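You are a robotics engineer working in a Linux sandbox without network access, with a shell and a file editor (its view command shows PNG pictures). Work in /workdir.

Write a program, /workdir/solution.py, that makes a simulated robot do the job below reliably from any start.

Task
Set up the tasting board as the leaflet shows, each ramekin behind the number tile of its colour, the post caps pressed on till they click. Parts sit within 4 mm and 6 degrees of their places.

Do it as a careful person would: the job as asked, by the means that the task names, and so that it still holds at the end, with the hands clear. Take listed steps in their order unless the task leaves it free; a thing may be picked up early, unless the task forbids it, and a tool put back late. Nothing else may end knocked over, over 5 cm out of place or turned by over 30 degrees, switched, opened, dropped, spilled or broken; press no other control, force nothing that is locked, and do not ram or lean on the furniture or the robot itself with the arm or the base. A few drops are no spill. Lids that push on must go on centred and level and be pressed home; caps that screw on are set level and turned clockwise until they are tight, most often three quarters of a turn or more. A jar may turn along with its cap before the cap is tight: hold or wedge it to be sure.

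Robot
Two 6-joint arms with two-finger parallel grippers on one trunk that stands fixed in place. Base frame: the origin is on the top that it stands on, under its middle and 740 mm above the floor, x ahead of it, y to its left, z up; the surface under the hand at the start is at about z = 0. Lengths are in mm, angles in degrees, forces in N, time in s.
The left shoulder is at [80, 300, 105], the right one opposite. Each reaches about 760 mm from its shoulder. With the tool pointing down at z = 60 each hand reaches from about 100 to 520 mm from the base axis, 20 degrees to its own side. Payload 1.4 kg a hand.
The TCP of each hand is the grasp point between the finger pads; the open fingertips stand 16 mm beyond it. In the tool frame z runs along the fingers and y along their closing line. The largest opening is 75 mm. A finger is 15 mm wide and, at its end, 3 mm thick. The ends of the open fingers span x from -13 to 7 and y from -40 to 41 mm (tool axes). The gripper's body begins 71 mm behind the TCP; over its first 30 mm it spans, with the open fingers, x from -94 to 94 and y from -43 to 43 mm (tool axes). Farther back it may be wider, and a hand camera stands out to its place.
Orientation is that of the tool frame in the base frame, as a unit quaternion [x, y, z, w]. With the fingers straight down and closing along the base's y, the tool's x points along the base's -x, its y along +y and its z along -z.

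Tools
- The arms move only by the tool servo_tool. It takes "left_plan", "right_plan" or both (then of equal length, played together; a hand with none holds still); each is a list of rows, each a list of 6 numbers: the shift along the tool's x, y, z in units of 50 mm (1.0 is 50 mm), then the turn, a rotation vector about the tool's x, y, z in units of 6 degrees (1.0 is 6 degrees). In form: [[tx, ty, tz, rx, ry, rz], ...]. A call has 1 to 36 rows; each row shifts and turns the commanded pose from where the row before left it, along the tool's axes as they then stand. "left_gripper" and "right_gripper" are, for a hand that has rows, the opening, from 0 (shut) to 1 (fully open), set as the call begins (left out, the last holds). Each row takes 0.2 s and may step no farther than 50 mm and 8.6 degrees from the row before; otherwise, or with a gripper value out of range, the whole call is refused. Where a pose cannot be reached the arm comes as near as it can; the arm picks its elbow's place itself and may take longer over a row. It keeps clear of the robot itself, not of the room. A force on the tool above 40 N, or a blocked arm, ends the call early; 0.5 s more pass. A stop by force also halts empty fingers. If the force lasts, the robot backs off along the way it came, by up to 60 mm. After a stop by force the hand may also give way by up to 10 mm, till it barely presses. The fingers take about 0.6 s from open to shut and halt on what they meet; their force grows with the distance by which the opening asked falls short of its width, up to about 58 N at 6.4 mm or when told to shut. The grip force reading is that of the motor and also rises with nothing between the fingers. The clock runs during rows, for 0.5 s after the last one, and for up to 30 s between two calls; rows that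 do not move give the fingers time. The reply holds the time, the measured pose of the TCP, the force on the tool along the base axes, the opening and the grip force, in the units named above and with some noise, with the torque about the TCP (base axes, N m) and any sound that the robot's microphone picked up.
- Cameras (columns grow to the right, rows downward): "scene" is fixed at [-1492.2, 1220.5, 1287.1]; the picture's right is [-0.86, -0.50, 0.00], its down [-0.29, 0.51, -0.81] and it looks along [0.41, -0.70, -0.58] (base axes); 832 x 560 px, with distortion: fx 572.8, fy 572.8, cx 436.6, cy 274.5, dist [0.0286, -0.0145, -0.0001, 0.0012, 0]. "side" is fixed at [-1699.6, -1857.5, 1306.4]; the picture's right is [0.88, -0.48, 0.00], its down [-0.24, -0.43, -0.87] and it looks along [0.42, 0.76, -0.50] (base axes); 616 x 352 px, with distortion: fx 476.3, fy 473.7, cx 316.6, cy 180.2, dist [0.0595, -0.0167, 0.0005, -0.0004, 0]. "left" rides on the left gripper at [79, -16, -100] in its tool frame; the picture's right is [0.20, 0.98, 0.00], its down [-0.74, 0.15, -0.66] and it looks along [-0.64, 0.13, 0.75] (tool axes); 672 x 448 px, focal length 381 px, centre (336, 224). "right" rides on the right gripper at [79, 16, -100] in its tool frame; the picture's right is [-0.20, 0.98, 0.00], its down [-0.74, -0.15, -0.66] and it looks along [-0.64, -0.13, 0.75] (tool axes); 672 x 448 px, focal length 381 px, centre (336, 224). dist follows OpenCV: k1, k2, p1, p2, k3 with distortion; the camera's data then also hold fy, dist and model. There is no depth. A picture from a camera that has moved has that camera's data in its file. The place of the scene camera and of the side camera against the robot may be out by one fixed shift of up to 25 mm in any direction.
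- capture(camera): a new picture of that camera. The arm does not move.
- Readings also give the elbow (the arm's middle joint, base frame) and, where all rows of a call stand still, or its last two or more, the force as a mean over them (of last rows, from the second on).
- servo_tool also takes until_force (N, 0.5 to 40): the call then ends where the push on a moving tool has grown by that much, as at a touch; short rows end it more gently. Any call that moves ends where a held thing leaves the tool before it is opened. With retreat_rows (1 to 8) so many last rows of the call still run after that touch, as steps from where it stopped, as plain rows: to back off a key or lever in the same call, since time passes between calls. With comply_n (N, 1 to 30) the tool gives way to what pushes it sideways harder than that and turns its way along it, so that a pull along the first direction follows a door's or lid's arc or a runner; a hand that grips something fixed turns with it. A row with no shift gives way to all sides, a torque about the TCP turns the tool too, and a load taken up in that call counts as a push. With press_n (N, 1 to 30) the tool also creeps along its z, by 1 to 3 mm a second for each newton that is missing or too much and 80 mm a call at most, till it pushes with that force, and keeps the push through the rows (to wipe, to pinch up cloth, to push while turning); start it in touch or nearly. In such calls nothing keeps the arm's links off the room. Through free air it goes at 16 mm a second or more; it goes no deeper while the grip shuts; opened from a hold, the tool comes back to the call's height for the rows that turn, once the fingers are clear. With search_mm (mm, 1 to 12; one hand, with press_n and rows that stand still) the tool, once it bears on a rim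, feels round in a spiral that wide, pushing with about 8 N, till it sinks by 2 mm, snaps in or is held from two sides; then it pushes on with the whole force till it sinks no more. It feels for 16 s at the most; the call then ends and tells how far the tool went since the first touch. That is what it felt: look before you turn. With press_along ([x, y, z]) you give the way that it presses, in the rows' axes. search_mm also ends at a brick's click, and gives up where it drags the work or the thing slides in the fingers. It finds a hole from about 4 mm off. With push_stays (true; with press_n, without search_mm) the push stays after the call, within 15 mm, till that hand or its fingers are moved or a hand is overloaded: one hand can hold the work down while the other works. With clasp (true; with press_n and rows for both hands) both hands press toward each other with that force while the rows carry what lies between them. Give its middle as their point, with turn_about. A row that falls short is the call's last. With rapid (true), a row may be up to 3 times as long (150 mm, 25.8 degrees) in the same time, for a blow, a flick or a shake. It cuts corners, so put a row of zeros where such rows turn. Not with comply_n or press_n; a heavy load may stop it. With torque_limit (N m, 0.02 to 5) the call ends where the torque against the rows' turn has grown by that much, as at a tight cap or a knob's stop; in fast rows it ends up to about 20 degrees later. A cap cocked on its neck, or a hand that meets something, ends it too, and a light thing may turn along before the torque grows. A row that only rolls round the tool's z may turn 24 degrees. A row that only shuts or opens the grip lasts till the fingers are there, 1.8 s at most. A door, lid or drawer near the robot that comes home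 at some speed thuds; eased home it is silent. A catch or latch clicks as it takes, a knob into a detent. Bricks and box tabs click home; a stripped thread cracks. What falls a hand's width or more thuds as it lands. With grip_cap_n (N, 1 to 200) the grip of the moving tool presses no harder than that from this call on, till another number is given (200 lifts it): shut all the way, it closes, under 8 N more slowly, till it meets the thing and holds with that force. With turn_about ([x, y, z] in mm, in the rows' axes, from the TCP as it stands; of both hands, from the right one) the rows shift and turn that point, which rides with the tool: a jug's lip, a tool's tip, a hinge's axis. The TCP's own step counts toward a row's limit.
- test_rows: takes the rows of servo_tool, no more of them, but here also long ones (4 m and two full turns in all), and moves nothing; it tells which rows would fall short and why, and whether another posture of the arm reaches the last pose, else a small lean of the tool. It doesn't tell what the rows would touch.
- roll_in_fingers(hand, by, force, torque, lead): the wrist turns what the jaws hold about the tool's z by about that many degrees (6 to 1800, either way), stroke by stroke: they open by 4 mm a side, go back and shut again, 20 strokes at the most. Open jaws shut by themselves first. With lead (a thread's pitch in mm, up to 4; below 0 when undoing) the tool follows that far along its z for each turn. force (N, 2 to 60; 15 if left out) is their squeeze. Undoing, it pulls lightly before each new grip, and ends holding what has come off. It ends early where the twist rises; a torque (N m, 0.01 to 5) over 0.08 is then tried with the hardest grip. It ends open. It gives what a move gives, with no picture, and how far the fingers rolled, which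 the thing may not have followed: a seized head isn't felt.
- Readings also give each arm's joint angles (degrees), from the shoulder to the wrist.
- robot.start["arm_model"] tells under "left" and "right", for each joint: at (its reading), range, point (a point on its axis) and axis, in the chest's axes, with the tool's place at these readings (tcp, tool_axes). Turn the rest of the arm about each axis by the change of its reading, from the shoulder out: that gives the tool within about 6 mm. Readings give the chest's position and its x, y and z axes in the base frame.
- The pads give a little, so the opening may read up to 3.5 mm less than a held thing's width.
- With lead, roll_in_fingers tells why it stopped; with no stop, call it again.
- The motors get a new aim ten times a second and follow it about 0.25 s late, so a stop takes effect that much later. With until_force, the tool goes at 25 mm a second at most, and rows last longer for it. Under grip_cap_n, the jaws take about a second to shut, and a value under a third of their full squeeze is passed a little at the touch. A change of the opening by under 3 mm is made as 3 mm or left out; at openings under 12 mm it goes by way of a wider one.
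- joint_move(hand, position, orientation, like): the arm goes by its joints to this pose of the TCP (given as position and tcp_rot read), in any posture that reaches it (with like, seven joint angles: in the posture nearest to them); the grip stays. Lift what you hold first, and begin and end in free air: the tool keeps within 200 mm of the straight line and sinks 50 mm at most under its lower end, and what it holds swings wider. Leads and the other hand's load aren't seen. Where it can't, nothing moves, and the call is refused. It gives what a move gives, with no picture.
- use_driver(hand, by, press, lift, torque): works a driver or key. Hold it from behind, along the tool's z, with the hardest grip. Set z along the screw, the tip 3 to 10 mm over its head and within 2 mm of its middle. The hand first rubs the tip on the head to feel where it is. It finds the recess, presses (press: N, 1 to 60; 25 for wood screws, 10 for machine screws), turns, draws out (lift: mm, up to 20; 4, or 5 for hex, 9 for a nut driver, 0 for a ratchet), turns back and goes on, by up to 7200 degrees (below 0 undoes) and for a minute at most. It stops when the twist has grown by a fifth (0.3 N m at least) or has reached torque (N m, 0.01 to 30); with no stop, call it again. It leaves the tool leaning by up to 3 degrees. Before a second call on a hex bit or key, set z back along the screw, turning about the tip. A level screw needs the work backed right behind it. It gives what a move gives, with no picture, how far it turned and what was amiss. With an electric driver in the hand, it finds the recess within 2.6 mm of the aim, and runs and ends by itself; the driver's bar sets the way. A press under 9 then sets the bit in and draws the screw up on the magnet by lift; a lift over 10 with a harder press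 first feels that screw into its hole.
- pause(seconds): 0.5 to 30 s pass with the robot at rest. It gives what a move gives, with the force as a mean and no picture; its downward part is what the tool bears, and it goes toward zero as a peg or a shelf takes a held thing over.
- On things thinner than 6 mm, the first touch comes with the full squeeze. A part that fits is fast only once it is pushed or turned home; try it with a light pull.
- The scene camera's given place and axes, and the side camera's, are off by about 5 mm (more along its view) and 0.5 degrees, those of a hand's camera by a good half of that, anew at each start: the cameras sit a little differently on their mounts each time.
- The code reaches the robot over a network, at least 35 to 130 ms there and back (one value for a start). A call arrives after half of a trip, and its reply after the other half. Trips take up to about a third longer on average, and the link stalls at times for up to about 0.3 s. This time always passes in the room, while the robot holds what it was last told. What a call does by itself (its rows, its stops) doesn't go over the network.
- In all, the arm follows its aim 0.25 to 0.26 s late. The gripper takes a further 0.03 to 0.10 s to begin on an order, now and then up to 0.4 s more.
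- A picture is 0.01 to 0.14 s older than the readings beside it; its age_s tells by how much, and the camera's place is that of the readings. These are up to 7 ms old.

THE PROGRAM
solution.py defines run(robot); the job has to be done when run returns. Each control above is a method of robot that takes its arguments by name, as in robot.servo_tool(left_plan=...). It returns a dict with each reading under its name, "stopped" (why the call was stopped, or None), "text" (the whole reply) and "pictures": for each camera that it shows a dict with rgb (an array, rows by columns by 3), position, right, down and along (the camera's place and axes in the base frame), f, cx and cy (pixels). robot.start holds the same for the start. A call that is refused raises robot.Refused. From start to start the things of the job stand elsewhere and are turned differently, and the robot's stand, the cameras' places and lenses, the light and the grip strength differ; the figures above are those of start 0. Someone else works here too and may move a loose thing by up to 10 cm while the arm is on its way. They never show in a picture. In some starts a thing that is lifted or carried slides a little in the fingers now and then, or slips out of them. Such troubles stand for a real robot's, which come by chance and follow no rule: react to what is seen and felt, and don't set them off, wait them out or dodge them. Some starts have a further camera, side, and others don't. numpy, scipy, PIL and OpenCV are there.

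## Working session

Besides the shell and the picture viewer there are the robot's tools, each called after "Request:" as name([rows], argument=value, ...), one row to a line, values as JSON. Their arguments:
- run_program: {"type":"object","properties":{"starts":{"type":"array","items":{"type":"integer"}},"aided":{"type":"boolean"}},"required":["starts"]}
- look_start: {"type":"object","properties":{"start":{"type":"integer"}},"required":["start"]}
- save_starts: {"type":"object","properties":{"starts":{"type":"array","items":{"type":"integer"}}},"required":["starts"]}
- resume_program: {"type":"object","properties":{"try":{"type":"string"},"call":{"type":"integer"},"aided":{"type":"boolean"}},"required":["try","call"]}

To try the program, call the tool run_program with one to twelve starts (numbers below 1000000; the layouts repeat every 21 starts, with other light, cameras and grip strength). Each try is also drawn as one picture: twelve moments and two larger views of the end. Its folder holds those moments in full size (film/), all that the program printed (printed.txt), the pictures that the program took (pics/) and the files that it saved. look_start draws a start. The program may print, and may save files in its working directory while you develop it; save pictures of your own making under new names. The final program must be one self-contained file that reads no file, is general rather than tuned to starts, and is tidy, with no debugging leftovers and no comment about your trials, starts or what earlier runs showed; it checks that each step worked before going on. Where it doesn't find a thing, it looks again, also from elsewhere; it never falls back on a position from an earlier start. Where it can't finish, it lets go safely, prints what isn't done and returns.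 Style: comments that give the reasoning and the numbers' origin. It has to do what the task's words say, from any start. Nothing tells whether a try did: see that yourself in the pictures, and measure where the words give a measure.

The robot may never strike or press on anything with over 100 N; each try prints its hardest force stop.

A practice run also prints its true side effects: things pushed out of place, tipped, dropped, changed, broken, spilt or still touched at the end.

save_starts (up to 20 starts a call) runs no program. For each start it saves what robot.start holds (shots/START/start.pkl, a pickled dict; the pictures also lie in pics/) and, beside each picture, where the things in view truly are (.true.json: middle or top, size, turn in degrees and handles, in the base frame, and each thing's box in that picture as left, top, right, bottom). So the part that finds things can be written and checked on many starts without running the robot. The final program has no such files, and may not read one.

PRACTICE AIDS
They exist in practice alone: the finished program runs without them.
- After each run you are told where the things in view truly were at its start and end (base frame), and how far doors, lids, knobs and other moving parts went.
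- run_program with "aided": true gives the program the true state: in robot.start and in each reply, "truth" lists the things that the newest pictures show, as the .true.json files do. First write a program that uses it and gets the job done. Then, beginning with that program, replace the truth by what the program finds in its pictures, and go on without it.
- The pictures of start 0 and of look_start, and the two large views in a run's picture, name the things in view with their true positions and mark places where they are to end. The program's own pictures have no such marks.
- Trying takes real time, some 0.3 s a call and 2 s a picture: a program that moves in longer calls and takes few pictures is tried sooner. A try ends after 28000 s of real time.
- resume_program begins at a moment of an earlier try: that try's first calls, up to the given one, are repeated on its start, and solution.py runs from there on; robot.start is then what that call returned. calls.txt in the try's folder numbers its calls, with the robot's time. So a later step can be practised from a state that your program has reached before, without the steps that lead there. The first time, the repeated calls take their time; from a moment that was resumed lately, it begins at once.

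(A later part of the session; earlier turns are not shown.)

```bash
cd /workdir; cat src/h_job.py
```

```text
from g_scout import *
from heapq import heappop, heappush


# ---------------------------------------------------------------- the job

class Place:
    """Where a part can stand: at the pose T on a parent. On its way down it has to enter a hole,
    or go onto a peg, at each of the heights in gates."""

    def __init__(self, kind, parent, T, gates=(), colour=None):
        self.kind, self.parent, self.T, self.gates, self.colour = kind, parent, T, gates, colour
        self.rise = max(gates, default=0) + 12


# The points of each part that have to hit their mark, and by how many mm they may miss it.
AIMS = {"ramekin": ([[0, 0, 0]], 1.2), "post": ([[-7, -7, 0], [7, 7, 0]], 0.25),
        "rail": ([[-POST_X, 0, 0], [POST_X, 0, 0]], 0.6), "cap": ([[0, 0, 0]], 0.4),
        "spoon": ([[0, 0, 0]], 0.35), "tile": ([[-20, 0, 0], [20, 0, 0]], 0.25)}
# How deep the parts sit in their stands.
SUNK = {"post": 14, "spoon": 27, "tile": 9}


class Job(Scout):
    def places(self):
        """The leaflet's steps, in its order."""
        board = self.board
        return {"ramekin": [Place("ramekin", board, flat(x, RECESS_Y, 16), (8,), k) for k, x in enumerate(COLUMNS)],
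                "post": [Place("post", board, flat(x, RAIL_Y, 10), (14,)) for x in (-POST_X, POST_X)],
                "rail": [Place("rail", board, flat(0, RAIL_Y, 73), (23,))],
                "cap": [Place("cap", board, flat(x, RAIL_Y, 85), (11,)) for x in (-POST_X, POST_X)],
                "spoon": [Place("spoon", board, flat(x, RAIL_Y, 12), (73, 12)) for x in COLUMNS],
                "tile": [Place("tile", board, flat(x, SLOT_Y, 15), (9,), k) for k, x in enumerate(COLUMNS)]}

    def goal(self, part, place, like=None):
        """The place's pose, turned as far as the part's symmetry allows towards the pose like."""
        T, turns = self.pose(place), TURNS[part.kind]
        R = T[:3, :3].T @ (self.world.where(part) if like is None else like)[:3, :3]
        spin = np.arctan2(R[1, 0] - R[0, 1], R[0, 0] + R[1, 1])
        return T @ flat(0, 0, 0, np.round(spin * turns / (2 * np.pi)) * 2 * np.pi / turns if turns else spin)

    def error(self, part, place):
        """The part's shift and turn from its place, in the place's axes."""
        return offset(self.goal(part, place), self.world.where(part))

    def sits(self, part, place):
        error = self.error(part, place)
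        return not part.lost and np.linalg.norm(error[:3]) < 3 and np.linalg.norm(error[3:]) < 5 * DEG

    def pose(self, place):
        return self.world.where(place.parent) @ place.T

    def home(self, part):
        """The place that a part is in now."""
        sunk = (SUNK[part.kind],) if part.parent and part.parent.kind.endswith("stand") else ()
        return next((p for p in self.steps[part.kind] if self.sits(part, p)), Place(part.kind, part.parent, part.T, sunk))

    def stops(self, part):
        """Places to put a part down on its way, to take it anew with another grip or hand."""
        world = self.world
        if part.kind == "spoon":  # it can't stand by itself, but it can be turned in its stand
            return [Place("spoon", world.all("spoon stand")[0], seat @ flat(0, 0, 0, a * DEG), (SUNK["spoon"],))
                    for seat in SEATS["spoon"] for a in (0, 45, 90, 135)]
        space = Space(world, self.hands[0], [part], other=False)
        T = np.array([flat(x, y, 0, heading(self.board.T)) for x in range(170, 480, 30) for y in range(-270, 280, 30)])
        gap = space.solids.gaps(part.shape, raised(T, 30), 40), Solids(world.placed([part])).gaps(part.shape, T, 40)
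        T = T[(gap[0] > 5) & (gap[1] > 18)]
        return [Place(part.kind, None, U) for U in T[world.rng.permutation(len(T))[:30]]]

    def plan(self, kind):
        """Searches (A*) for the easiest series of carries that gets all parts of a kind to their
        places. Returns the first: hand, part, grip and where to; or None if they are all there."""
        world, parts, goals = self.world, self.world.all(kind), self.steps[kind]
        known, stops, done = {}, {}, set()

        def ways(place, others):
            T = self.pose(place)
            near = frozenset(p for p in others if np.linalg.norm((self.pose(p) - T)[:3, 3]) < 170)
            if (place, near) not in known:
                extra = [(None, SHAPES[kind], self.pose(p)) for p in near]
                spaces = [Space(world, hand, parts, other=False, fence=False, extra=extra) for hand in self.hands]
                costs, tools = zip(*[stances(space, parts[0], T, place.rise, GRIPS[kind]) for space in spaces])
                known[place, near] = np.array(costs), np.array(tools)
            return known[place, near]

        def carries(i, state, places):
            others = state[:i] + state[i + 1:]
            take, tools = ways(state[i], others)
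            for place in places if np.isfinite(take.min()) else ():
                if place is not state[i] and all(np.linalg.norm((self.pose(p) - self.pose(place))[:3, 3]) > 40 for p in others):
                    cost = take + ways(place, others)[0]
                    h, k = np.unravel_index(cost.argmin(), cost.shape)
                    grip = copy(GRIPS[kind][k])
                    grip.tool = inv(self.goal(parts[i], state[i])) @ tools[h, k]
                    if np.isfinite(cost[h, k]):  # any carry has its risk, and every gate adds to it
                        yield cost[h, k] + 2.5 + len(place.gates), (self.hands[h], parts[i], grip, place)

        heap, count = [(0, 0, 0, tuple(self.home(part) for part in parts), None)], 0
        while heap and len(done) < 300:
            _, _, spent, state, first = heappop(heap)
            wrong = [place not in goals or place.colour != part.colour for part, place in zip(parts, state)]
            key = frozenset(zip((part.colour for part in parts), state))
            if not any(wrong):
                return first
            if key in done:
                continue
            done.add(key)
            for i, part in enumerate(parts):
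                if wrong[i] or kind == "spoon":  # a spoon may have to move on to a hole farther off
                    options = list(carries(i, state, [p for p in goals if p.colour == part.colour]))
                    if wrong[i] and all(cost > 9 for cost, _ in options):
                        options += carries(i, state, stops.get(i) or stops.setdefault(i, self.stops(part)))
                    for cost, carry in options:
                        left, count = sum(wrong) - wrong[i] + (carry[3] not in goals), count + 1
                        heappush(heap, (spent + cost + 7 * left, count, spent + cost, state[:i] + (carry[3],) + state[i + 1:], first or carry))
        raise Trouble(f"no way is found to get every {kind} to its place")

    def steer(self, hand, wanted, mm, deg, tries=3):
        """Corrects the tool's pose until it is that near to wanted()."""
        for _ in range(tries):
            error = offset(wanted(), self.world.where(hand))
            if np.linalg.norm(error[:3]) < mm and np.linalg.norm(error[3:]) < deg * DEG:
                return
            self.slide(hand, wanted(), mm=12)

    def check(self, hand, part):
        """Looks whether a part that is about to be taken is still there, and finds it if it isn't."""
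        match = self.look(hand).get(part)
        if not (match and match.good):
            self.regain(part)
            raise Trouble(f"the {part.kind} wasn't where it had been")

    def regain(self, part):
        """Finds a part again, or the stand that holds it, within a hand's width and a bit."""
        root = part.line()[-1]
        middle = self.world.where(root)[:2, 3]
        yaws = heading(root.T) + np.radians([0, 0] if root.kind in ("ramekin", "cap") else [-60, 60])
        self.find(root, self.views[-1:], middle + [[-130, -130], [130, 130]], yaws)

    def take(self, hand, part, grip):
        world = self.world
        tool = lambda: world.where(part) @ grip.tool
        away = lambda: backed(tool(), apply(world.where(part), part.shape.corners)[:, 2].max())
        rise = self.home(part).rise
        self.travel(hand, hand.ik(away()), 150, [hand.ik(tool())], grip.opening)
        self.check(hand, part)
        self.steer(hand, away, 4, 2)
        self.slide(hand, raised(tool(), 5), mm=16)
        self.check(hand, part)
        self.steer(hand, tool, 1.2, 1.2)
        self.play(hand, "grip", 0, 60)
        if not -5 < hand.width - grip.width < 3:
            self.let_go(hand, part, grip)
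            raise Trouble(f"the fingers missed the {part.kind}")
        # The pads draw the part to their middle and square it up; a spoon's bowl may stay askew.
        stand = part.parent
        world.attach(part, hand)
        to_part, askew = adjoint(inv(part.T)), (5 if part.kind == "spoon" else 0.5) * DEG
        world.loosen(part, to_part @ np.diag(np.square([0.3, 2, 0.3, 0.04, 0.01, 0.04])) @ to_part.T)
        to_tool = adjoint(inv(grip.tool))
        world.measure(hand, part, inv(grip.tool), to_tool.T @ np.diag([0, 0.3 ** -2, 0, askew ** -2, 0, askew ** -2]) @ to_tool)
        self.slide(hand, world.where(part) @ pose([0, 0, rise]) @ inv(part.T), mm=8, free=False)
        self.play(hand, "ease")
        if stand:
            world.loosen(stand, 0.1 * self.slack(stand))

    def let_go(self, hand, part, grip):
        """Opens the fingers without a push left in the arm, and backs them off the part."""
        self.play(hand, "ease")
        self.play(hand, "grip", grip.opening)
        top = apply(self.world.where(part), part.shape.corners)[:, 2].max()
        self.slide(hand, backed(self.world.where(hand), top), mm=16)

    def blur(self, part, place):
        """The covariance, in the base's axes, of the least sure of the points that are to hit
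        their mark, and that point in the part's frame."""
        H, R = self.world.between(place.parent, part)[1], self.world.where(part)[:3, :3]
        moves = [(R @ adjoint(pose(np.negative(key)))[:3] @ H, key) for key in AIMS[part.kind][0]]
        return max(((M @ self.world.P @ M.T, key) for M, key in moves), key=lambda item: item[0].trace())

    def watch(self, hand, part, place, gate):
        """Has the other hand look at the part's foot and its mark from where that tells most."""
        spread, key = self.blur(part, place)
        foot, mark = apply(self.world.where(part), key), apply(raised(self.goal(part, place), gate), key)
        loop = ring(5 if part.kind == "spoon" else 8, 8)
        points = np.vstack([mark + loop + [0, 0, 0.5], foot + loop * 1.5 + [0, 0, 3], foot + loop * 1.5 + [0, 0, 10]])

        def worth(camera, visible):
            ray = mark - camera[:3, 3]
            across = (np.eye(3) - np.outer(unit(ray), unit(ray))) / (0.0007 ** 2 * ray @ ray)  # a quarter pixel
            left = np.linalg.inv(np.linalg.inv(spread + 0.04 * np.eye(3)) + across)
            return visible(points).mean() ** 2 / np.sqrt(left.diagonal() @ [1, 1, 0.3])

        return self.peer(mark, worth, 150, 330, [self.world.other(hand)])

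    def landing(self, hand, part, place, height, joints, bias):
        """The posture, changed in those joints alone, that puts the part at that height over its place."""
        q, keys = hand.true(), np.array(AIMS[part.kind][0], float)
        goal = raised(self.goal(part, place), height)
        marks = apply(goal, keys + bias)
        for _ in range(3):
            T = hand.fk(q) @ part.T
            points = apply(T, keys)
            J = np.array([hand.chain.jacobian(q, p) for p in points])
            A, b = [J[:, 2].mean(0)], [(marks - points)[:, 2].mean()]
            if len(joints) > 1:  # a degree of tilt counts as much as a tenth of a millimetre
                A += [*J[:, :2].reshape(-1, 6), *(6 * hand.chain.screws(q)[3:])]
                b += [*(marks - points)[:, :2].ravel(), *(6 * rotvec(goal[:3, :3] @ T[:3, :3].T))]
            q[joints] += np.linalg.lstsq(np.array(A)[:, joints], b, rcond=None)[0]
        return q, (marks - points)[:, :2]

    def enter(self, hand, part, place, gate, bias):
        """Aims the part with the wrist, whose joints move smoothly, and lowers it through a gate
        with the shoulder alone, as each further joint would add its own jerk. Tells if it went in."""
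        world, tolerance = self.world, AIMS[part.kind][1]
        for _ in range(5):
            if np.abs(self.landing(hand, part, place, gate, [1], bias)[1]).max() < tolerance / 2.5:
                break
            q = self.landing(hand, part, place, gate, [1, 3, 4, 5], bias)[0]
            q[1] = hand.true()[1]
            self.move(hand, [q])
        depth = min(gate + 1, 8)
        self.move(hand, [self.landing(hand, part, place, gate - depth, [1], bias)[0]], mm=2.5, free=False)
        return self.error(part, place)[2] < gate - 4

    def jolted(self, hand, part, place):
        """After a touch, the arm may have bent unseen, and the part and its place may have shifted."""
        self.world.P[hand.slots[18:], hand.slots[18:]] += (0.15 * DEG) ** 2
        self.world.loosen(part, 0.05 * self.slack(part))
        if place.parent:
            self.world.loosen(place.parent, 0.005 * self.slack(place.parent))

    def put(self, hand, part, grip, place):
        world = self.world
        grip.tool = inv(part.T)
        space = Space(world, hand, other=False, fence=False)
        costs, tools = stances(space, part, self.pose(place), place.rise, [grip])
        if np.isinf(costs[0]):
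            raise Trouble(f"the {part.kind} can't be put there as it is held")
        like = tools[0] @ part.T
        over = lambda height: lambda: raised(self.goal(part, place, like), height) @ inv(part.T)
        self.travel(hand, hand.ik(over(place.rise)()), 0, [hand.ik(over(0)())])
        world.loosen(part, 0.1 * self.slack(part))
        self.look(hand)
        for gate in place.gates:
            for attempt in range(8):
                self.steer(hand, over(gate + 4), 2, 1)
                self.look(hand)
                if AIMS[part.kind][1] < 1 or attempt:
                    self.watch(hand, part, place, gate)
                self.steer(hand, over(gate + 4), 3, 1.5)
                bias = np.zeros(3)
                if self.enter(hand, part, place, gate, bias):
                    break
                self.jolted(hand, part, place)
                self.look(hand)
                self.slide(hand, raised(world.where(hand), 6), mm=8, free=False)
                self.play(hand, "ease")
            else:
                raise Trouble(f"the {part.kind} doesn't go in")
        self.slide(hand, over(-1.5)(), mm=4, free=False)
        if part.kind == "cap" and place.parent:
            self.press(hand, part, place)
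        self.jolted(hand, part, place)
        self.look(hand)
        world.attach(part, place.parent)
        self.let_go(hand, part, grip)
        world.loosen(part, self.slack(part))
        self.look(hand)

    def press(self, hand, part, place):
        for newtons in (8, 14, 20, 26, 30):
            self.play(hand, "push", self.world.where(part)[:3, 3], newtons)
            if "click" in hand.arm.text:
                return

    def step(self, kind):
        for _ in range(4 * len(self.steps[kind]) + 4):
            try:
                carry = self.plan(kind)
                if carry is None:
                    return True
                self.take(*carry[:3])
                self.put(*carry)
            except Trouble as trouble:
                self.recover(trouble)
        return False

    def recover(self, trouble):
        if any(self.world.load(hand) for hand in self.hands):
            raise trouble

    def work(self):
        self.survey()
        self.steps = self.places()
        for kind in self.steps:
            self.step(kind)
```

```bash
cd /workdir; cat src/g_scout.py
```

```text
from f_plan import *
from scipy.optimize import linear_sum_assignment


# ---------------------------------------------------------------- moving about and looking

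class Trouble(Exception):
    """A step did not go as planned."""


class Scout:
    """Moves the arms through free air and keeps the world's picture up to date."""

    # Where things are looked for: as far as the arms reach over the table.
    REGION = np.array([[80, -550], [750, 580]])
    # The share of its outline that a thing must show to count as found; small round ones fit more easily.
    SURE = {"board": 0.6, "leaflet": 0.5, "ramekin": 0.62, "cap": 0.85, "rail": 0.8, "tile stand": 0.77}

    def __init__(self, robot):
        self.robot = robot
        self.world = World({name: Arm(robot, name) for name in HANDS}, robot.start)
        self.hands = list(self.world.hands.values())
        self.views = []

    def play(self, hand, action, *args, **more):
        """Runs one of the arm's actions and takes in the new readings."""
        getattr(hand.arm, action)(*args, **more)
        hand.width = hand.arm.width
        self.world.moved(hand, hand.arm.q)
        if hand.arm.stopped and hand.arm.stopped != "out of reach":
            raise Trouble(f"the {hand.name} arm stopped: {hand.arm.stopped}")

    def move(self, hand, path, **more):
        """Takes the true joint angles through path."""
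        if not (hand.room(np.array(path)) > 0).all():
            raise Trouble(f"the {hand.name} arm can't reach")
        self.play(hand, "follow", hand.readings(path), **more)

    def slide(self, hand, tool, **more):
        """Takes the tool to that pose along a straight line."""
        start = self.world.where(hand)
        step = offset(start, tool)
        count = int(np.linalg.norm(step[:3]) / 15) + 1
        self.move(hand, [hand.ik(start @ twist(step * (k + 1) / count)) for k in range(count)], **more)

    def travel(self, hand, goal, height=0, also=(), opening=None):
        """Goes round whatever is in the way, and sets the fingers to the opening. The other arm
        makes room if it has to, also for the further postures in also."""
        world, other = self.world, self.world.other(hand)
        wanted = np.array([goal, *also])
        if not (hand.room(wanted) > 0).all():
            raise Trouble(f"the {hand.name} arm can't reach")
        with_other, without = (Space(world, hand, other=k, fence=False).clearance(wanted, opening) for k in (True, False))
        crowded = with_other < without.clip(None, 10)
        path = None if crowded.any() else Space(world, hand).route(goal, height)
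        if path is None and not world.load(other):
            alone = Space(world, hand, other=False).route(goal, height)
            if alone is not None:
                self.make_room(other, np.vstack([np.linspace(a, b, 4) for a, b in zip([hand.true(), *alone], alone)] + [wanted]))
                path = Space(world, hand).route(goal, height)
        if path is None:
            raise Trouble(f"the {hand.name} arm finds no way")
        self.move(hand, np.repeat(path, 2, 0)[:-1])  # a short rest at each corner, so that it isn't cut
        if opening and abs(hand.width - opening) > 2:
            self.play(hand, "grip", opening)

    def make_room(self, hand, postures=()):
        """Draws an arm back over its own foot, clear of the other arm in all those postures."""
        world = self.world
        space, side = Space(world, hand), np.sign(hand.chain.base[1])
        for q in postures:
            space.solids.bar(Solids(world.body(world.other(hand), q)).planes, 25)
        Q = np.array([hand.ik(pose(hand.chain.base + turn(2, side * a * DEG) @ [r, 0, z], pointing(side * a * DEG, 18 * DEG)))
                      for a in (0, -20, 15, -40, 30, 50) for r in (240, 195) for z in (190, 160)])
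        for q in Q[(hand.room(Q) > 4) & (space.clearance(Q) > 10)][:3]:
            path = Space(world, hand).route(q, 150)
            if path is not None:
                return self.move(hand, np.repeat(path, 2, 0)[:-1])
        raise Trouble(f"the {hand.name} arm can't make room")

    def snap(self, hand):
        return self.world.register(View(self.robot.capture(camera=hand.name)["pictures"][hand.name], hand.name))

    def look(self, hand):
        """Takes a picture and fits all that it shows, large things first, as they tell where the
        camera is. Returns each thing's match."""
        world, view = self.world, self.snap(hand)
        for old in self.views[:-2]:
            old.cache.clear()
        self.views = self.views[-19:] + [view]
        back = inv(world.where(view.eye))
        near = []
        for thing, shape, T in world.placed():
            centre = apply(back @ T, shape.centre)
            if -shape.radius < centre[2] < 420 + shape.radius and np.hypot(*centre[:2]) < centre[2] + 1.5 * shape.radius:
                near.append((world.expect(view, thing).votes.sum() * (0.1 if thing.line()[-1].parent else 1), thing))
        return {thing: self.track(view, thing) for size, thing in sorted(near, key=lambda item: -item[0]) if size > 1}

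    def slack(self, thing):
        """How far a thing may have gone unnoticed: slid in the fingers, shaken in its seat or nudged."""
        if isinstance(thing.parent, Hand):
            return adjoint(inv(thing.T)) @ np.diag(np.square([3, 0.2, 3, 0.01, 0.1, 0.01])) @ adjoint(inv(thing.T)).T
        spin = thing.kind not in ("ramekin", "cap")
        return doubt(0.8, 2, 3 * spin, 0.8) if thing.parent else doubt(4, 0.05, 2 * spin, 0.05)

    def track(self, view, thing):
        """Fits a thing where it is expected, or else near there."""
        world = self.world
        world.loosen(thing, 1e-4 * self.slack(thing))  # nothing is ever known for good
        match = world.expect(view, thing).run(world.rng)
        if match.sought > 12 and (match.share < 0.7 or match.surprise > 12):
            wide = world.expect(view, thing, self.slack(thing)).run(world.rng)
            better = wide.found > match.found + 0.12 * wide.sought + 3 or match.surprise > 20
            if better and wide.share > 0.62 and wide.surprise < 20 and wide.found > 25:
                world.loosen(thing, self.slack(thing))
                match = wide
        match.good = match.share > 0.5 and match.found > 10 and match.surprise < 25
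        if match.good:
            world.accept(thing, match)
        return match

    def peer(self, target, worth, near, far, hands):
        """Looks at the target from the posture that is worth most. worth(camera, visible) rates a
        camera pose, where visible(points) tells which of them it would show."""
        world, choices = self.world, []
        for hand in hands:
            Q, cameras = Space(world, hand).vantages(target, near, far)
            solids = Solids(world.placed() + world.body(world.other(hand)))
            own = Solids([(None, shape, inv(world.where(hand.camera)) @ T) for _, shape, T in world.body(hand)[:5]])
            for q, camera in zip(Q[:80], cameras):
                def visible(points):
                    X = apply(inv(camera), points)
                    seen = self.views[-1].inside(self.views[-1].project(X), 20) & (X[:, 2] > 60)
                    seen[seen] = ~(own.hide(np.zeros(3), X[seen], 4) | solids.hide(camera[:3, 3], points[seen], -0.7))
                    return seen
                way = np.linalg.norm((q - hand.true()) * Space.LEVER)
                choices.append((worth(camera, visible) * (1 - way / 8000), hand, q))
        for value, hand, q in sorted(choices, key=lambda choice: -choice[0])[:3]:
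            path = Space(world, hand).route(q, 150) if value > 0 else None
            if path is not None:
                self.move(hand, np.repeat(path, 2, 0)[:-1])
                return self.look(hand)
        return None

    def idle(self):
        return [hand for hand in self.hands if not self.world.load(hand)]

    def unseen(self, points, views):
        """Which of the points none of the views shows from near enough."""
        solids, left = Solids(self.world.placed()), np.ones(len(points), bool)
        for view in views:
            camera = self.world.where(view.eye)
            X = apply(inv(camera), points)
            left &= ~(view.inside(view.project(X), 25) & (X[:, 2] > 60) & (X[:, 2] < 420)
                      & ~Solids(view.hands).hide(np.zeros(3), X, 6) & ~solids.hide(camera[:3, 3], points, 0))
        return left

    def locate(self, thing, views, region, yaws):
        """Searches the views for a thing that stands on the table, along with what it holds."""
        world, own = self.world, thing.shape
        thing.lost = True
        held = [Piece(apply(world.between(thing, t)[0], p.corners), p.smooth) for t in world.things if thing in t.line()[1:]
                for p in (STEM if t.kind == "spoon" else t.shape).pieces]
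        thing.shape = Shape(own.pieces + held, own.rims) if held else own
        before, spin = world.save(), yaws[1] > yaws[0]
        places = [T for T, _ in world.sweep(thing.shape, views, *region, yaws)]
        found, sought = world.choose(thing, places, doubt(4, 0.05, 2 * spin, 0.1), views) if places else (0, 0)
        thing.shape, guess = own, thing.T
        thing.lost = found < max(25, self.SURE.get(thing.kind, 0.7) * sought)
        if thing.lost:
            world.restore(before)
        return guess, found / max(sought, 25)

    def find(self, thing, views, region, yaws):
        """Locates a thing, and looks from elsewhere for as long as it isn't sure of it."""
        grid = np.stack(np.meshgrid(*[np.arange(a, b, 25) for a, b in region.T], [10]), -1).reshape(-1, 3)
        grid = grid[(Solids(self.world.placed([thing])).gap(grid) > 0).all(0)]
        views = list(views)
        for attempt in range(8):
            guess, share = self.locate(thing, views, region, yaws) if views else (None, 0)
            if not thing.lost:
                return views
            points = grid[self.unseen(grid, views)]
            if share > 0.5 and (attempt % 2 == 0 or not len(points)):
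                points = apply(guess, thing.shape.skin[1][:, :3]) + [0, 0, 2]
            elif not len(points):
                points = grid
            target = points[np.linalg.norm(points - self.world.rng.choice(points), axis=1) < 130].mean(0)
            if self.peer(target, lambda camera, visible: visible(points) @ (1 / np.linalg.norm(points - camera[:3, 3], axis=1).clip(250, None) ** 2),
                         200, 380, self.idle()) is not None:
                views.append(self.views[-1])
        raise Trouble(f"the {thing.kind} can't be found")

    def survey(self):
        """Looks the table over from high up and finds all the things of the job."""
        world, views = self.world, []
        for hand in self.hands:
            world.see_fingers(world.register(View(self.robot.start["pictures"][hand.name], hand.name)))
        for hand in self.hands:  # straight up above all that is on the table; that high, the tool has to tip
            T = world.where(hand)
            out = turn(2, np.arctan2(*(T[:3, 3] - hand.chain.base)[1::-1]))
            self.slide(hand, pose([*T[:2, 3], 165], out @ turn(1, -8 * DEG) @ out.T @ T[:3, :3]))
            self.move(hand, [hand.ik(pose(hand.chain.base + [240, 0, 195], pointing(0, 15 * DEG)))])
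            self.play(hand, "grip", 3)
        for hand in self.hands:
            side = np.sign(hand.chain.base[1])
            for x, y, z, yaw, pitch in SURVEY:
                self.move(hand, [hand.chain.ik(pose([x, side * y, z], pointing(side * yaw * DEG, pitch * DEG))) + hand.error(hand.now)])
                views.append(self.snap(hand))
            world.see_fingers(views[-3])
        self.views = views[:]
        self.take_stock(views)

    def take_stock(self, views):
        world = self.world
        # The board ties the two arms together. Until it has, each arm's views are searched apart.
        facing = np.radians([-135, -45])  # its slots are towards the robot
        self.board = world.add(Thing("board", np.eye(4)), doubt(25, 0.05, 4, 0.1))
        self.board.lost = True
        places = [T for name in HANDS for T, _ in world.sweep(self.board.shape, [v for v in views if v.hand == name],
                                                              (200, -300), (650, 300), facing, count=2)]
        found, sought = world.choose(self.board, places, doubt(25, 0.05, 4, 0.1), views)
        self.board.lost = False
        if found < 0.55 * sought:
            raise Trouble("the board can't be found")
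        world.confirm(self.board, views, len(views))
        behind = apply(self.board.T, [0, 100, 0])[:2] + [[-60, -110], [60, 110]]
        leaflet = world.add(Thing("leaflet", self.board.T @ pose([0, 72, 0])), doubt(10, 0.05, 3, 0.1))
        views = self.find(leaflet, views, behind, heading(self.board.T) + np.radians([-15, 15]))
        for kind in ("rail", "tile stand", "post stand", "spoon stand") + ("ramekin",) * 4 + ("cap",) * 2:
            thing = world.add(Thing(kind, np.eye(4)), doubt(4, 0.05, 2, 0.1))
            for seat in SEATS.get(kind.removesuffix(" stand"), []) * kind.endswith(" stand"):
                world.add(Thing(kind.split()[0], seat, thing), doubt(0.4, 3 if kind == "spoon stand" else 0.7, 1.5, 0.2))
            views = self.find(thing, views, self.REGION, np.radians([0, 0] if kind in ("ramekin", "cap") else [-180, 0]))
        for spoon in world.all("spoon"):
            world.choose(spoon, [spoon.T @ flat(0, 0, 0, a * DEG) for a in (0, 45, 90, -45)], doubt(0.4, 3, 15, 0.2), views)
        for kind in ("ramekin", "tile"):
            self.tell_colours(world.all(kind), views)

    def tint(self, thing, views):
        """How much greener and bluer than red the sides of the thing look (log ratios)."""
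        world, pixels = self.world, [(1, 1, 1)]
        points = thing.shape.pieces[-1].skin(3)
        points = points[(points[:, 2] > 12) & (points[:, 2] < 30)]
        for view in views:
            back = inv(world.where(view.eye))
            T = back @ world.where(thing)
            X = apply(T, points[~thing.shape.solid.hide(inv(T)[:3, 3], points, -0.5)])
            X = X[view.inside(view.project(X)) & (X[:, 2] > 30)]
            others = Solids([(owner, shape, back @ U) for owner, shape, U in world.placed([thing])] + view.hands)
            u, v = view.project(X[~others.hide(np.zeros(3), X, 2)]).round().astype(int).T
            pixels += list(view.rgb[v, u])
        pixels = np.log(np.array(pixels) + 8.0)
        return np.median(pixels[:, 1:] - pixels[:, :1], 0)

    def tell_colours(self, things, views):
        """Gives each of four things the column of its colour. Taking off the mean of the four
        takes off the camera's colour cast."""
        tints = np.array([self.tint(thing, views) for thing in things])
        unlike = (((tints - tints.mean(0))[:, None] - (TINTS - TINTS.mean(0))) ** 2).sum(2)
        for k, column in zip(*linear_sum_assignment(unlike)):
            things[k].colour = int(column)


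# The left tool's place, bearing and pitch for a first look at the table; the right one mirrors them.
SURVEY = ((300, 200, 200, -35, 22), (300, 120, 190, -5, 15), (230, 130, 170, -75, 5),
          (205, 260, 170, -15, 10), (250, 380, 180, 30, 12), (290, 310, 200, 0, 22))
# The leaflet has red with tile 1 on the left, then yellow with 2, green with 3 and blue with 4.
TINTS = np.array([[-1.1, -1.2], [-0.3, -1.3], [0.2, -0.3], [0.1, 0.6]])
```

```bash
cd /workdir; cat src/e_world.py src/f_plan.py
```

```text
from d_sight import *
from b_arm import Arm
from copy import copy


# ---------------------------------------------------------------- knowing where everything is

def doubt(shift, tilt, spin, lift=None):
    """Covariance of a pose from standard deviations: sideways and upward in mm, turns in degrees."""
    return np.diag(np.square([shift, shift, shift if lift is None else lift, tilt * DEG, tilt * DEG, spin * DEG]))


class Thing:
    """Something with a pose T relative to its parent (None for the table), refined by the filter."""

    def __init__(self, kind, T, parent=None):
        self.kind, self.T, self.parent, self.shape = kind, T, parent, SHAPES.get(kind)
        self.slots, self.colour, self.lost = None, None, False

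    def line(self):
        """The thing itself and all that it rests on or hangs from."""
        return [self] + (self.parent.line() if isinstance(self.parent, Thing) else [])


class Hand:
    """The true pose of a tool: its joint readings plus errors that the filter learns. Each joint
    has an offset, a sag per N m of load, some backlash, and a remainder that changes as it moves;
    and the arm's foot, its parent, may sit a little shifted and tilted."""

    kind = "hand"
    SIGMAS = np.array([[0.6, 1.2, 1.5, 3.0, 1.6, 2.2], [0.08] * 6, [0.1] * 6, [0.08] * 6]) * DEG

    def __init__(self, world, arm):
        self.world, self.arm, self.name, self.chain = world, arm, arm.hand, arm.chain
        self.q, self.play, self.width = arm.q.copy(), np.zeros(6), arm.width
        self.now = self.factors(self.q)
        self.slots = world.grow(np.diag(self.SIGMAS.ravel() ** 2))
        world.errors[self.slots[12:18]] = -0.1 * DEG  # a link lags behind its motor
        foot = adjoint(pose(self.chain.base))
        self.parent = world.add(Thing("foot", np.eye(4)), foot @ doubt(12, 0.9, 0.1, 7) @ foot.T)

    def factors(self, q):
        load = self.chain.weight(q) - [0, 5, 5, 0, 0, 0]  # the usual load is part of the offset
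        return np.array([np.ones(6), load, self.play, np.ones(6)])

    def error(self, factors):
        return (self.world.errors[self.slots].reshape(4, 6) * factors).sum(0)

    def true(self):
        return self.q + self.error(self.now)

    def readings(self, path):
        """What the joints will read as they truly go through path."""
        out, at, play = [], self.true(), self.play
        for q in path:
            factors = self.factors(q - self.error(self.now))
            play = factors[2] = np.where(np.abs(q - at) > 0.02 * DEG, np.sign(q - at), play)
            out.append(np.where(np.abs(q - at) > 1e-6, q - self.error(factors), out[-1] if out else self.q))
            at = q
        return out

    def room(self, q):
        return self.chain.room(q - self.error(self.now))

    def fk(self, q):
        return self.parent.T @ self.chain.fk(q)

    def ik(self, T):
        return self.chain.ik(inv(self.parent.T) @ T)


class Eye:
    """A camera where it was for one picture: its hand as it then stood, and its mount."""

    kind = "eye"
    T = property(lambda self: self.camera.T)

    def __init__(self, hand, remainder):
        self.camera, self.slots, self.parent = hand.camera, hand.camera.slots, copy(hand)
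        self.parent.slots = np.append(hand.slots[:18], remainder)


class World:
    """One Kalman filter over both arms' errors, both cameras' mounts and the poses of all things."""

    def __init__(self, arms, start):
        self.P, self.errors, self.things, self.hands = np.zeros((0, 0)), np.zeros(0), [], {}
        self.rng = np.random.default_rng(1)
        self.spare = []
        self.remainders = [self.grow(np.zeros((6, 6))) for _ in range(24)]  # of the latest views
        for name, arm in arms.items():
            hand = self.hands[name] = Hand(self, arm)
            hand.mount = inv(arm.chain.fk(arm.q)) @ View(start["pictures"][name], name).told
            hand.camera = self.add(Thing("camera", hand.mount.copy(), hand), doubt(2.0, 0.25, 0.25, 3.2))
            # Whatever the errors are, the fingertips lie within some millimetres of their reading.
            self.measure(None, hand, arm.chain.fk(arm.q), np.diag([4.0 ** -2] * 3 + [0] * 3))

    def grow(self, spread):
        n, k = len(self.P), len(spread)
        self.P = np.block([[self.P, np.zeros((n, k))], [np.zeros((k, n)), spread]])
        self.errors = np.append(self.errors, np.zeros(k))
        return np.arange(n, n + k)

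    def add(self, thing, spread):
        thing.slots = self.spare.pop() if self.spare else self.grow(spread)
        self.reset(thing, spread)
        self.things.append(thing)
        return thing

    def remove(self, thing):
        self.things.remove(thing)
        self.spare.append(thing.slots)

    def reset(self, thing, spread):
        self.P[thing.slots], self.P[:, thing.slots] = 0, 0
        self.loosen(thing, spread)

    def loosen(self, thing, spread):
        self.P[np.ix_(thing.slots, thing.slots)] += spread

    def save(self):
        return self.P.copy(), self.errors.copy(), [(t, t.T) for t in self.things]

    def restore(self, saved):
        self.P, self.errors = saved[0].copy(), saved[1].copy()
        for thing, T in saved[2]:
            thing.T = T

    def all(self, kind):
        return [t for t in self.things if t.kind == kind]

    def where(self, thing):
        if thing is None:
            return np.eye(4)
        return thing.fk(thing.true()) if thing.kind == "hand" else self.where(thing.parent) @ thing.T

    def sensitivity(self, thing):
        """How the thing moves about the base's origin with each of the filter's unknowns."""
        if thing is None:
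            return np.zeros((6, len(self.P)))
        S = self.sensitivity(thing.parent)
        if thing.kind == "hand":
            screws = adjoint(thing.parent.T) @ thing.chain.screws(thing.true())
            S[:, thing.slots] = np.tile(screws, 4) * thing.now.ravel()
        else:
            S[:, thing.slots] = adjoint(self.where(thing))
        return S

    def between(self, frame, thing):
        """The thing's pose in that frame, and how it moves, in its own axes, with the unknowns."""
        T = self.where(thing)
        return inv(self.where(frame)) @ T, adjoint(inv(T)) @ (self.sensitivity(thing) - self.sensitivity(frame))

    def attach(self, thing, parent):
        """From now on the thing moves with that parent; where it is, and how surely, stays."""
        thing.T, H = self.between(parent, thing)
        thing.parent = parent
        self.P[thing.slots] = H @ self.P
        self.P[:, thing.slots] = self.P @ H.T

    def measure(self, frame, thing, T, information, pull=np.zeros(6)):
        """Takes in that the thing was found at T in that frame."""
        total = np.zeros(len(self.P))
        for _ in range(3):
            expected, H = self.between(frame, thing)
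            gain = self.P @ H.T @ np.linalg.inv(information @ H @ self.P @ H.T + np.eye(6))
            change = gain @ (information @ (offset(expected, T) + H @ total) + pull) - total
            self.errors += change
            for other in self.things:
                other.T = other.T @ twist(change[other.slots])
            total += change
            if np.abs(change).max() < 0.3:
                break
        self.P -= gain @ information @ (H @ self.P)
        self.P = (self.P + self.P.T) / 2

    def moved(self, hand, q):
        """New joint readings: backlash follows the motion, and the remainder is partly forgotten."""
        step = q - hand.q
        hand.play = (hand.play + step / (0.15 * DEG)).clip(-1, 1)
        keep = np.exp(-np.abs(step) / (8 * DEG) - np.abs(step).max() / (30 * DEG) - 0.02)
        slots = hand.slots[18:]
        self.errors[slots] *= keep
        self.P[slots] *= keep[:, None]
        self.P[:, slots] *= keep
        self.P[slots, slots] += (1 - keep ** 2) * Hand.SIGMAS[3] ** 2
        hand.q, hand.now = q.copy(), hand.factors(q)

    def placed(self, without=()):
        return [(t, t.shape, self.where(t)) for t in self.things
                if t.shape and t not in without and not any(u.lost for u in t.line())]

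    def load(self, hand):
        return next((t for t in self.things if t.shape and t.parent is hand), None)

    def other(self, hand):
        return next(h for h in self.hands.values() if h is not hand)

    def body(self, hand, q=None, width=None):
        """The shapes of a hand and its arm, at true joint angles q; the upper arm comes last."""
        q = hand.true() if q is None else q
        T, half = hand.fk(q), (hand.width if width is None else width) / 2
        return ([(hand, shapes[side], T @ pose(np.multiply.outer(half, [0, side, 0]))) for shapes in (FINGERS, SLIDES) for side in (-1, 1)]
                + [(hand, PALM, T), (hand.camera, CAMERA, T @ hand.camera.T)]
                + [(hand.parent, shape, hand.parent.T @ U) for shape, U in zip(LINKS, hand.chain.links(q))][::-1])

    def register(self, view):
        """Gives a new view a place of its own in the filter, so that it can be used later on."""
        hand = self.hands[view.hand]
        self.moved(hand, hand.chain.ik(view.told @ inv(hand.mount)))
        own, now = self.remainders.pop(0), hand.slots[18:]
        self.remainders.append(own)
        self.errors[own], self.P[own] = self.errors[now], self.P[now]
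        self.P[:, own] = self.P[:, now]
        view.eye = Eye(hand, own)
        back = inv(self.where(view.eye))
        view.hands = [(owner, shape, back @ T) for h in self.hands.values() for owner, shape, T in self.body(h)
                      if owner not in (hand.camera, hand.parent)]
        return view

    def see_fingers(self, view):
        """The fingers show where the camera really sits on its hand."""
        hand = self.hands[view.hand]
        both = Shape([Piece(p.corners + [0, side * hand.width / 2, 0]) for side in (-1, 1) for p in FINGERS[side].pieces])
        T, H = self.between(hand.camera, hand)
        others = Solids([item for item in view.hands if item[1] in SLIDES.values()])
        match = Match(view, both, T, H @ self.P @ H.T + doubt(0.3, 0.1, 0.1), others).run(self.rng)
        if match.share > 0.5:
            self.measure(hand.camera, hand, match.T, match.information / 2, match.pull / 2)
        return match

    def expect(self, view, thing, spread=0):
        """Readies a search for the thing in the view, where and as widely as the filter expects it."""
        T, H = self.between(view.eye, thing)
        back = inv(self.where(view.eye))
        others = Solids([(owner, shape, back @ U) for owner, shape, U in self.placed([thing])] + view.hands)
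        return Match(view, thing.shape, T, H @ self.P @ H.T + spread, others)

    def accept(self, thing, match):
        self.measure(match.view.eye, thing, match.T, match.information, match.pull)

    def confirm(self, thing, views, most=5):
        """Fits the thing in the views that show most of it. Returns the marks found and sought."""
        counts = [self.expect(view, thing).count for view in views]
        found = sought = 0
        for k in np.argsort(counts)[::-1][:most]:
            match = self.expect(views[k], thing).run(self.rng)
            if match.count >= 20:
                found, sought = found + match.found, sought + match.sought
                if match.share > 0.5 and match.surprise < 25:
                    self.accept(thing, match)
        return found, sought

    def sweep(self, shape, views, low, high, yaws, rest=np.eye(4), count=4):
        """The likeliest poses of a shape that rests anywhere between the corners low and high,
        turned anyhow within yaws: a coarse grid first, then ever finer tries round the best."""
        step, backs = 8, [inv(self.where(view.eye)) for view in views]
        taken = Solids(self.placed())
        arm = np.linalg.norm(apply(rest, shape.corners)[:, :2], axis=1).max()
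        spin = np.arange(*yaws, min(0.4, 1.4 * step / arm)) if yaws[1] > yaws[0] else np.array(yaws[:1])
        seeds = np.stack(np.meshgrid(*[np.arange(a, b + 7 * step, 8 * step) for a, b in zip(low, high)], spin), -1).reshape(-1, 3)
        shifts = np.stack(np.meshgrid(*[np.arange(-3.5, 4) * step] * 2, [0]), -1).reshape(-1, 3)
        for reach in (12, 7, 4):
            T = pose(seeds * [1, 1, 0], turn(2, seeds[:, 2])) @ rest
            score, worth = 0, 1
            for view, back in zip(views, backs):
                more = view.evidence(shape, back @ T, shifts @ back[:3, :3].T, reach)
                score, worth = score + more[0], worth + more[1]
            score = score / np.sqrt(worth)[:, None]
            best = np.argsort(-score.ravel())[:3000]
            tries, score = seeds[best // len(shifts)] + shifts[best % len(shifts)], score.ravel()[best]
            middles = pose(tries * [1, 1, 0], turn(2, tries[:, 2])) @ rest @ np.append(shape.centre, 1)
            peaks, free = [], (taken.gap(middles[:, :3]) > 0).all(0)
            while free.any() and len(peaks) < (count if reach == 4 else 8 * reach):
                peaks.append(free.argmax())
                free &= np.linalg.norm((tries - tries[peaks[-1]]) * [1, 1, arm], axis=1) > (30 if reach == 4 else reach)
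            jitter = self.rng.standard_normal((40, 3)) * [1, 1, (len(spin) > 1) / arm] * reach / 3
            seeds, shifts = (tries[peaks, None] + jitter).reshape(-1, 3), np.zeros((1, 3))
        return [(flat(x, y, 0, yaw) @ rest, s) for (x, y, yaw), s in zip(tries[peaks], score[peaks])]

    def choose(self, thing, places, spread, views):
        """Tries the thing at each of the places and leaves it at the one that the views bear out
        best. Returns the marks found and sought there."""
        before, results = self.save(), []
        for T in places:
            self.restore(before)
            thing.T = T
            self.reset(thing, spread)
            found, sought = self.confirm(thing, views)
            results.append((found - 0.5 * sought, found, sought, self.save()))
        best = max(results, key=lambda result: result[0])
        self.restore(best[3])
        return best[1:3]
from e_world import *
from copy import copy
from scipy.sparse.csgraph import shortest_path


# ---------------------------------------------------------------- planning

def raised(T, by):
    return shifted(T, np.multiply.outer(by, [0, 0, 1.0]))


class Space:
    """The room that one arm has among the things, the robot's own body and the other arm."""

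    LEVER = np.array([500, 500, 400, 260, 190, 100])  # about how far a radian of each joint moves the hand

    def __init__(self, world, hand, without=(), other=True, fence=True, extra=()):
        self.world, self.hand, self.load = world, hand, world.load(hand)
        placed = world.placed([self.load, *without]) + list(extra)
        feet = [(None, FOOT, h.parent.T @ pose(h.chain.base)) for h in world.hands.values()]
        self.solids = Solids(placed + feet + [(None, TRUNK, np.eye(4))])
        self.solids.bar([[0, 0, 1, 0]])
        self.solids.bar(Solids([(t, t.shape, t.T) for t in world.all("leaflet") if t.lost]).planes)
        if other:  # the robot would swerve by itself if its arms came much nearer
            self.solids.bar(Solids(world.body(world.other(hand))).planes, 18)
        if fence:  # away from the job's things, the neighbours' may stand; their jars are 75 mm tall
            self.solids.bar([[[-x, -y, 0, 45 - d], [0, 0, 1, -90]] for x, y, d in self.outline(placed + feet)])

    @staticmethod
    def outline(placed):
        """The lines round the piece of table that these things take up."""
        return ConvexHull(np.vstack([apply(T, shape.corners)[:, :2] for _, shape, T in placed])).equations

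    def clearance(self, Q, width=None, reach=20):
        """Millimetres to spare in each posture. The fingers may come 3 mm nearer than the rest."""
        parts = self.world.body(self.hand, Q, width)[:-1]
        if self.load and width is None:
            parts.append((self.load, self.load.shape, self.hand.fk(Q) @ self.load.T))
        spare = [3 * (shape not in FINGERS.values()) for _, shape, _ in parts]
        return np.min([self.solids.gaps(shape, T, reach + 3) - s for (_, shape, T), s in zip(parts, spare)], 0)

    def route(self, goal, height=0):
        """Postures to pass on the way to the goal, keeping 14 mm from everything except near the
        two ends, and by preference above that height. None if there is no way."""
        hand, rng = self.hand, self.world.rng
        ends = np.array([hand.true(), goal])
        tools, tight = hand.fk(ends), self.clearance(ends)

        def open_way(Q, margin):
            far = np.abs((Q[:, None] - ends) * self.LEVER).max(2)
            return self.clearance(Q, reach=margin) >= np.minimum(margin, (tight - 1 + 0.2 * far).min(1))

        nodes, verdicts = ends, {}
        for margin, count, scatter in ((14, 50, 1), (14, 150, 2), (8, 200, 2), (4, 300, 3)):
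            more = [hand.ik(raised(tools, z)) for z in (15, 35, 70, 120)] + [ends - [0, a * DEG, 0, 0, 0, 0] for a in (5, 10, 20)]
            share = rng.uniform(-0.2, 1.2, (count, 1)).clip(0, 1)
            noise = rng.standard_normal((count, 6)) * [3, 6, 8, 8, 4, 4] * scatter - [0, 10, 0, 0, 0, 0]
            more = np.vstack(more + [ends[0] + share * (ends[1] - ends[0]) + noise * DEG])
            more = more[hand.room(more) > 4]
            nodes = np.vstack([nodes, more[open_way(more, margin) & (hand.fk(more)[:, 2, 2] < -0.3)]])
            at = hand.fk(nodes)[:, :3, 3]
            low = (height - np.minimum.outer(at[:, 2], at[:, 2])).clip(0, None)
            cost = (30 + np.linalg.norm((nodes[:, None] - nodes) * self.LEVER, axis=2)
                    + low / 30 * np.linalg.norm(at[:, None, :2] - at[:, :2], axis=2))
            verdicts = {edge: True for edge, good in verdicts.items() if good}
            for _ in range(70):
                back, path = shortest_path(cost, "D", indices=1, return_predecessors=True)[1], [0]
                while path[-1] > 1 or len(path) == 1:
                    path.append(back[path[-1]])
                if path[-1] < 0:
                    break
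                for i, j in zip(path, path[1:]):
                    if (i, j) not in verdicts:
                        steps = int(np.linalg.norm((nodes[i] - nodes[j]) * self.LEVER) / 8) + 2
                        verdicts[i, j] = open_way(np.linspace(nodes[i], nodes[j], steps), margin).all()
                    if not verdicts[i, j]:
                        cost[i, j] = cost[j, i] = 0
                        break
                else:
                    return nodes[path[1:]]
        return None

    def vantages(self, target, near, far, count=1500):
        """Random free postures in which the camera has the target in the part of its picture that
        the fingers leave open, and the camera's pose in each."""
        hand, rng = self.hand, self.world.rng
        bearing = np.arctan2(*(target - hand.chain.base)[1::-1]) + rng.uniform(-1.6, 1.6, count)
        R = pointing(bearing, rng.uniform(-20, 55, count) * DEG, rng.normal(0, 0.25, count))
        ray = unit(rng.uniform([-0.6, -0.4, 1], [0.6, 0.2, 1], (count, 3))) * rng.uniform(near, far, (count, 1))
        fingers = Solids([(None, shape, inv(self.world.where(hand.camera)) @ T) for _, shape, T in self.world.body(hand)[:5]])
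        keep = ~fingers.hide(np.zeros(3), ray, 9)
        Q = hand.ik(pose(target - (R @ apply(hand.camera.T, ray)[..., None])[..., 0], R)[keep])
        Q = Q[hand.room(Q) > 5]
        Q = np.vstack([hand.true(), Q[self.clearance(Q) > 14]])
        return Q, hand.fk(Q) @ hand.camera.T


class Grip:
    """A way to hold a part: the fingers close level across that width, on the point at that height
    and shift from its middle, with the tool tipped by pitch towards the bearing."""

    def __init__(self, width, height, bearing, pitch, shift=0, cost=0):
        self.width, self.opening = width, width + 15
        # The pads' last 16 mm do the holding, so the point lies 8 mm beyond the TCP.
        self.tool = pose([shift, 0, height], pointing(bearing * DEG, pitch * DEG)) @ pose([0, 0, -8])
        # A slight pitch shows the camera most; a grip off the middle lets a long part droop.
        self.cost = cost + 0.04 * abs(pitch - 12) + 0.015 * abs(shift)


# The fingertips reach up to 9.6 mm below the point that they hold, which sets the heights.
GRIPS = {"ramekin": [Grip(52.7, 22, 0, p) for p in range(0, 56, 6)],
         "post": [Grip(20, 42, 0, p) for p in range(0, 56, 6)],
         "rail": [Grip(24, 11.5, 0, p, x) for p in range(0, 37, 6) for x in range(-100, 101, 25)],
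         "cap": [Grip(20.6, 11.8, 0, p) for p in range(-20, 46, 5)],
         "spoon": [Grip(24, 114, 90, p) for p in range(0, 61, 5)] + [Grip(8, 87, 0, p) for p in range(0, 71, 5)],
         "tile": [Grip(40, 26, 90, p) for p in range(0, 46, 5)]}
# In how many turns about its upright axis a part looks the same; 0 for round ones.
TURNS = {"ramekin": 0, "post": 4, "rail": 2, "cap": 0, "spoon": 2, "tile": 1}


def backed(tool, top):
    """Where the fingertips have come off a part with that top, going up and back."""
    way = [0, 0, 1] - tool[..., :3, 2]
    return shifted(tool, way / way[..., 2:] * np.maximum(top + 28 - tool[..., 2, 3:], 20))


def stances(space, part, T, rise, grips):
    """For each grip, how awkward it is to hold the part at the pose T, to lift it by rise and to
    come and go with open fingers, and the tool's pose for it; the cost is inf where it can't be done."""
    hand, turns = space.hand, TURNS[part.kind] or 24
    tools = T @ pose(R=turn(2, np.arange(turns)[:, None] * 2 * np.pi / turns)) @ [grip.tool for grip in grips]
    away = backed(tools, apply(T, part.shape.corners)[:, 2].max())
    Q = hand.ik(np.array([tools, (tools + away) / 2, away, raised(tools, rise / 2), raised(tools, rise)]))
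    room, gap = hand.room(Q).min(0), np.zeros(tools.shape[:2])
    able = room > 5
    openings = np.broadcast_to([grip.opening for grip in grips], Q.shape[:-1])
    gap[able] = space.clearance(Q[:, able].reshape(-1, 6), openings[:, able].ravel(), 8).reshape(5, -1).min(0)
    # An unbent wrist keeps its joints apart in what they do, and the hand out of the way.
    bent = 0.3 * np.abs(Q[0, ..., 5]) + np.abs(Q[0, ..., 4] - np.pi / 2)
    cost = np.where(able & (gap > 1), 0.1 * (14 - room).clip(0, None) + 0.3 * (8 - gap).clip(0, None) + bent, np.inf)
    return cost.min(0) + [grip.cost / 2 for grip in grips], tools[cost.argmin(0), np.arange(len(grips))]
```

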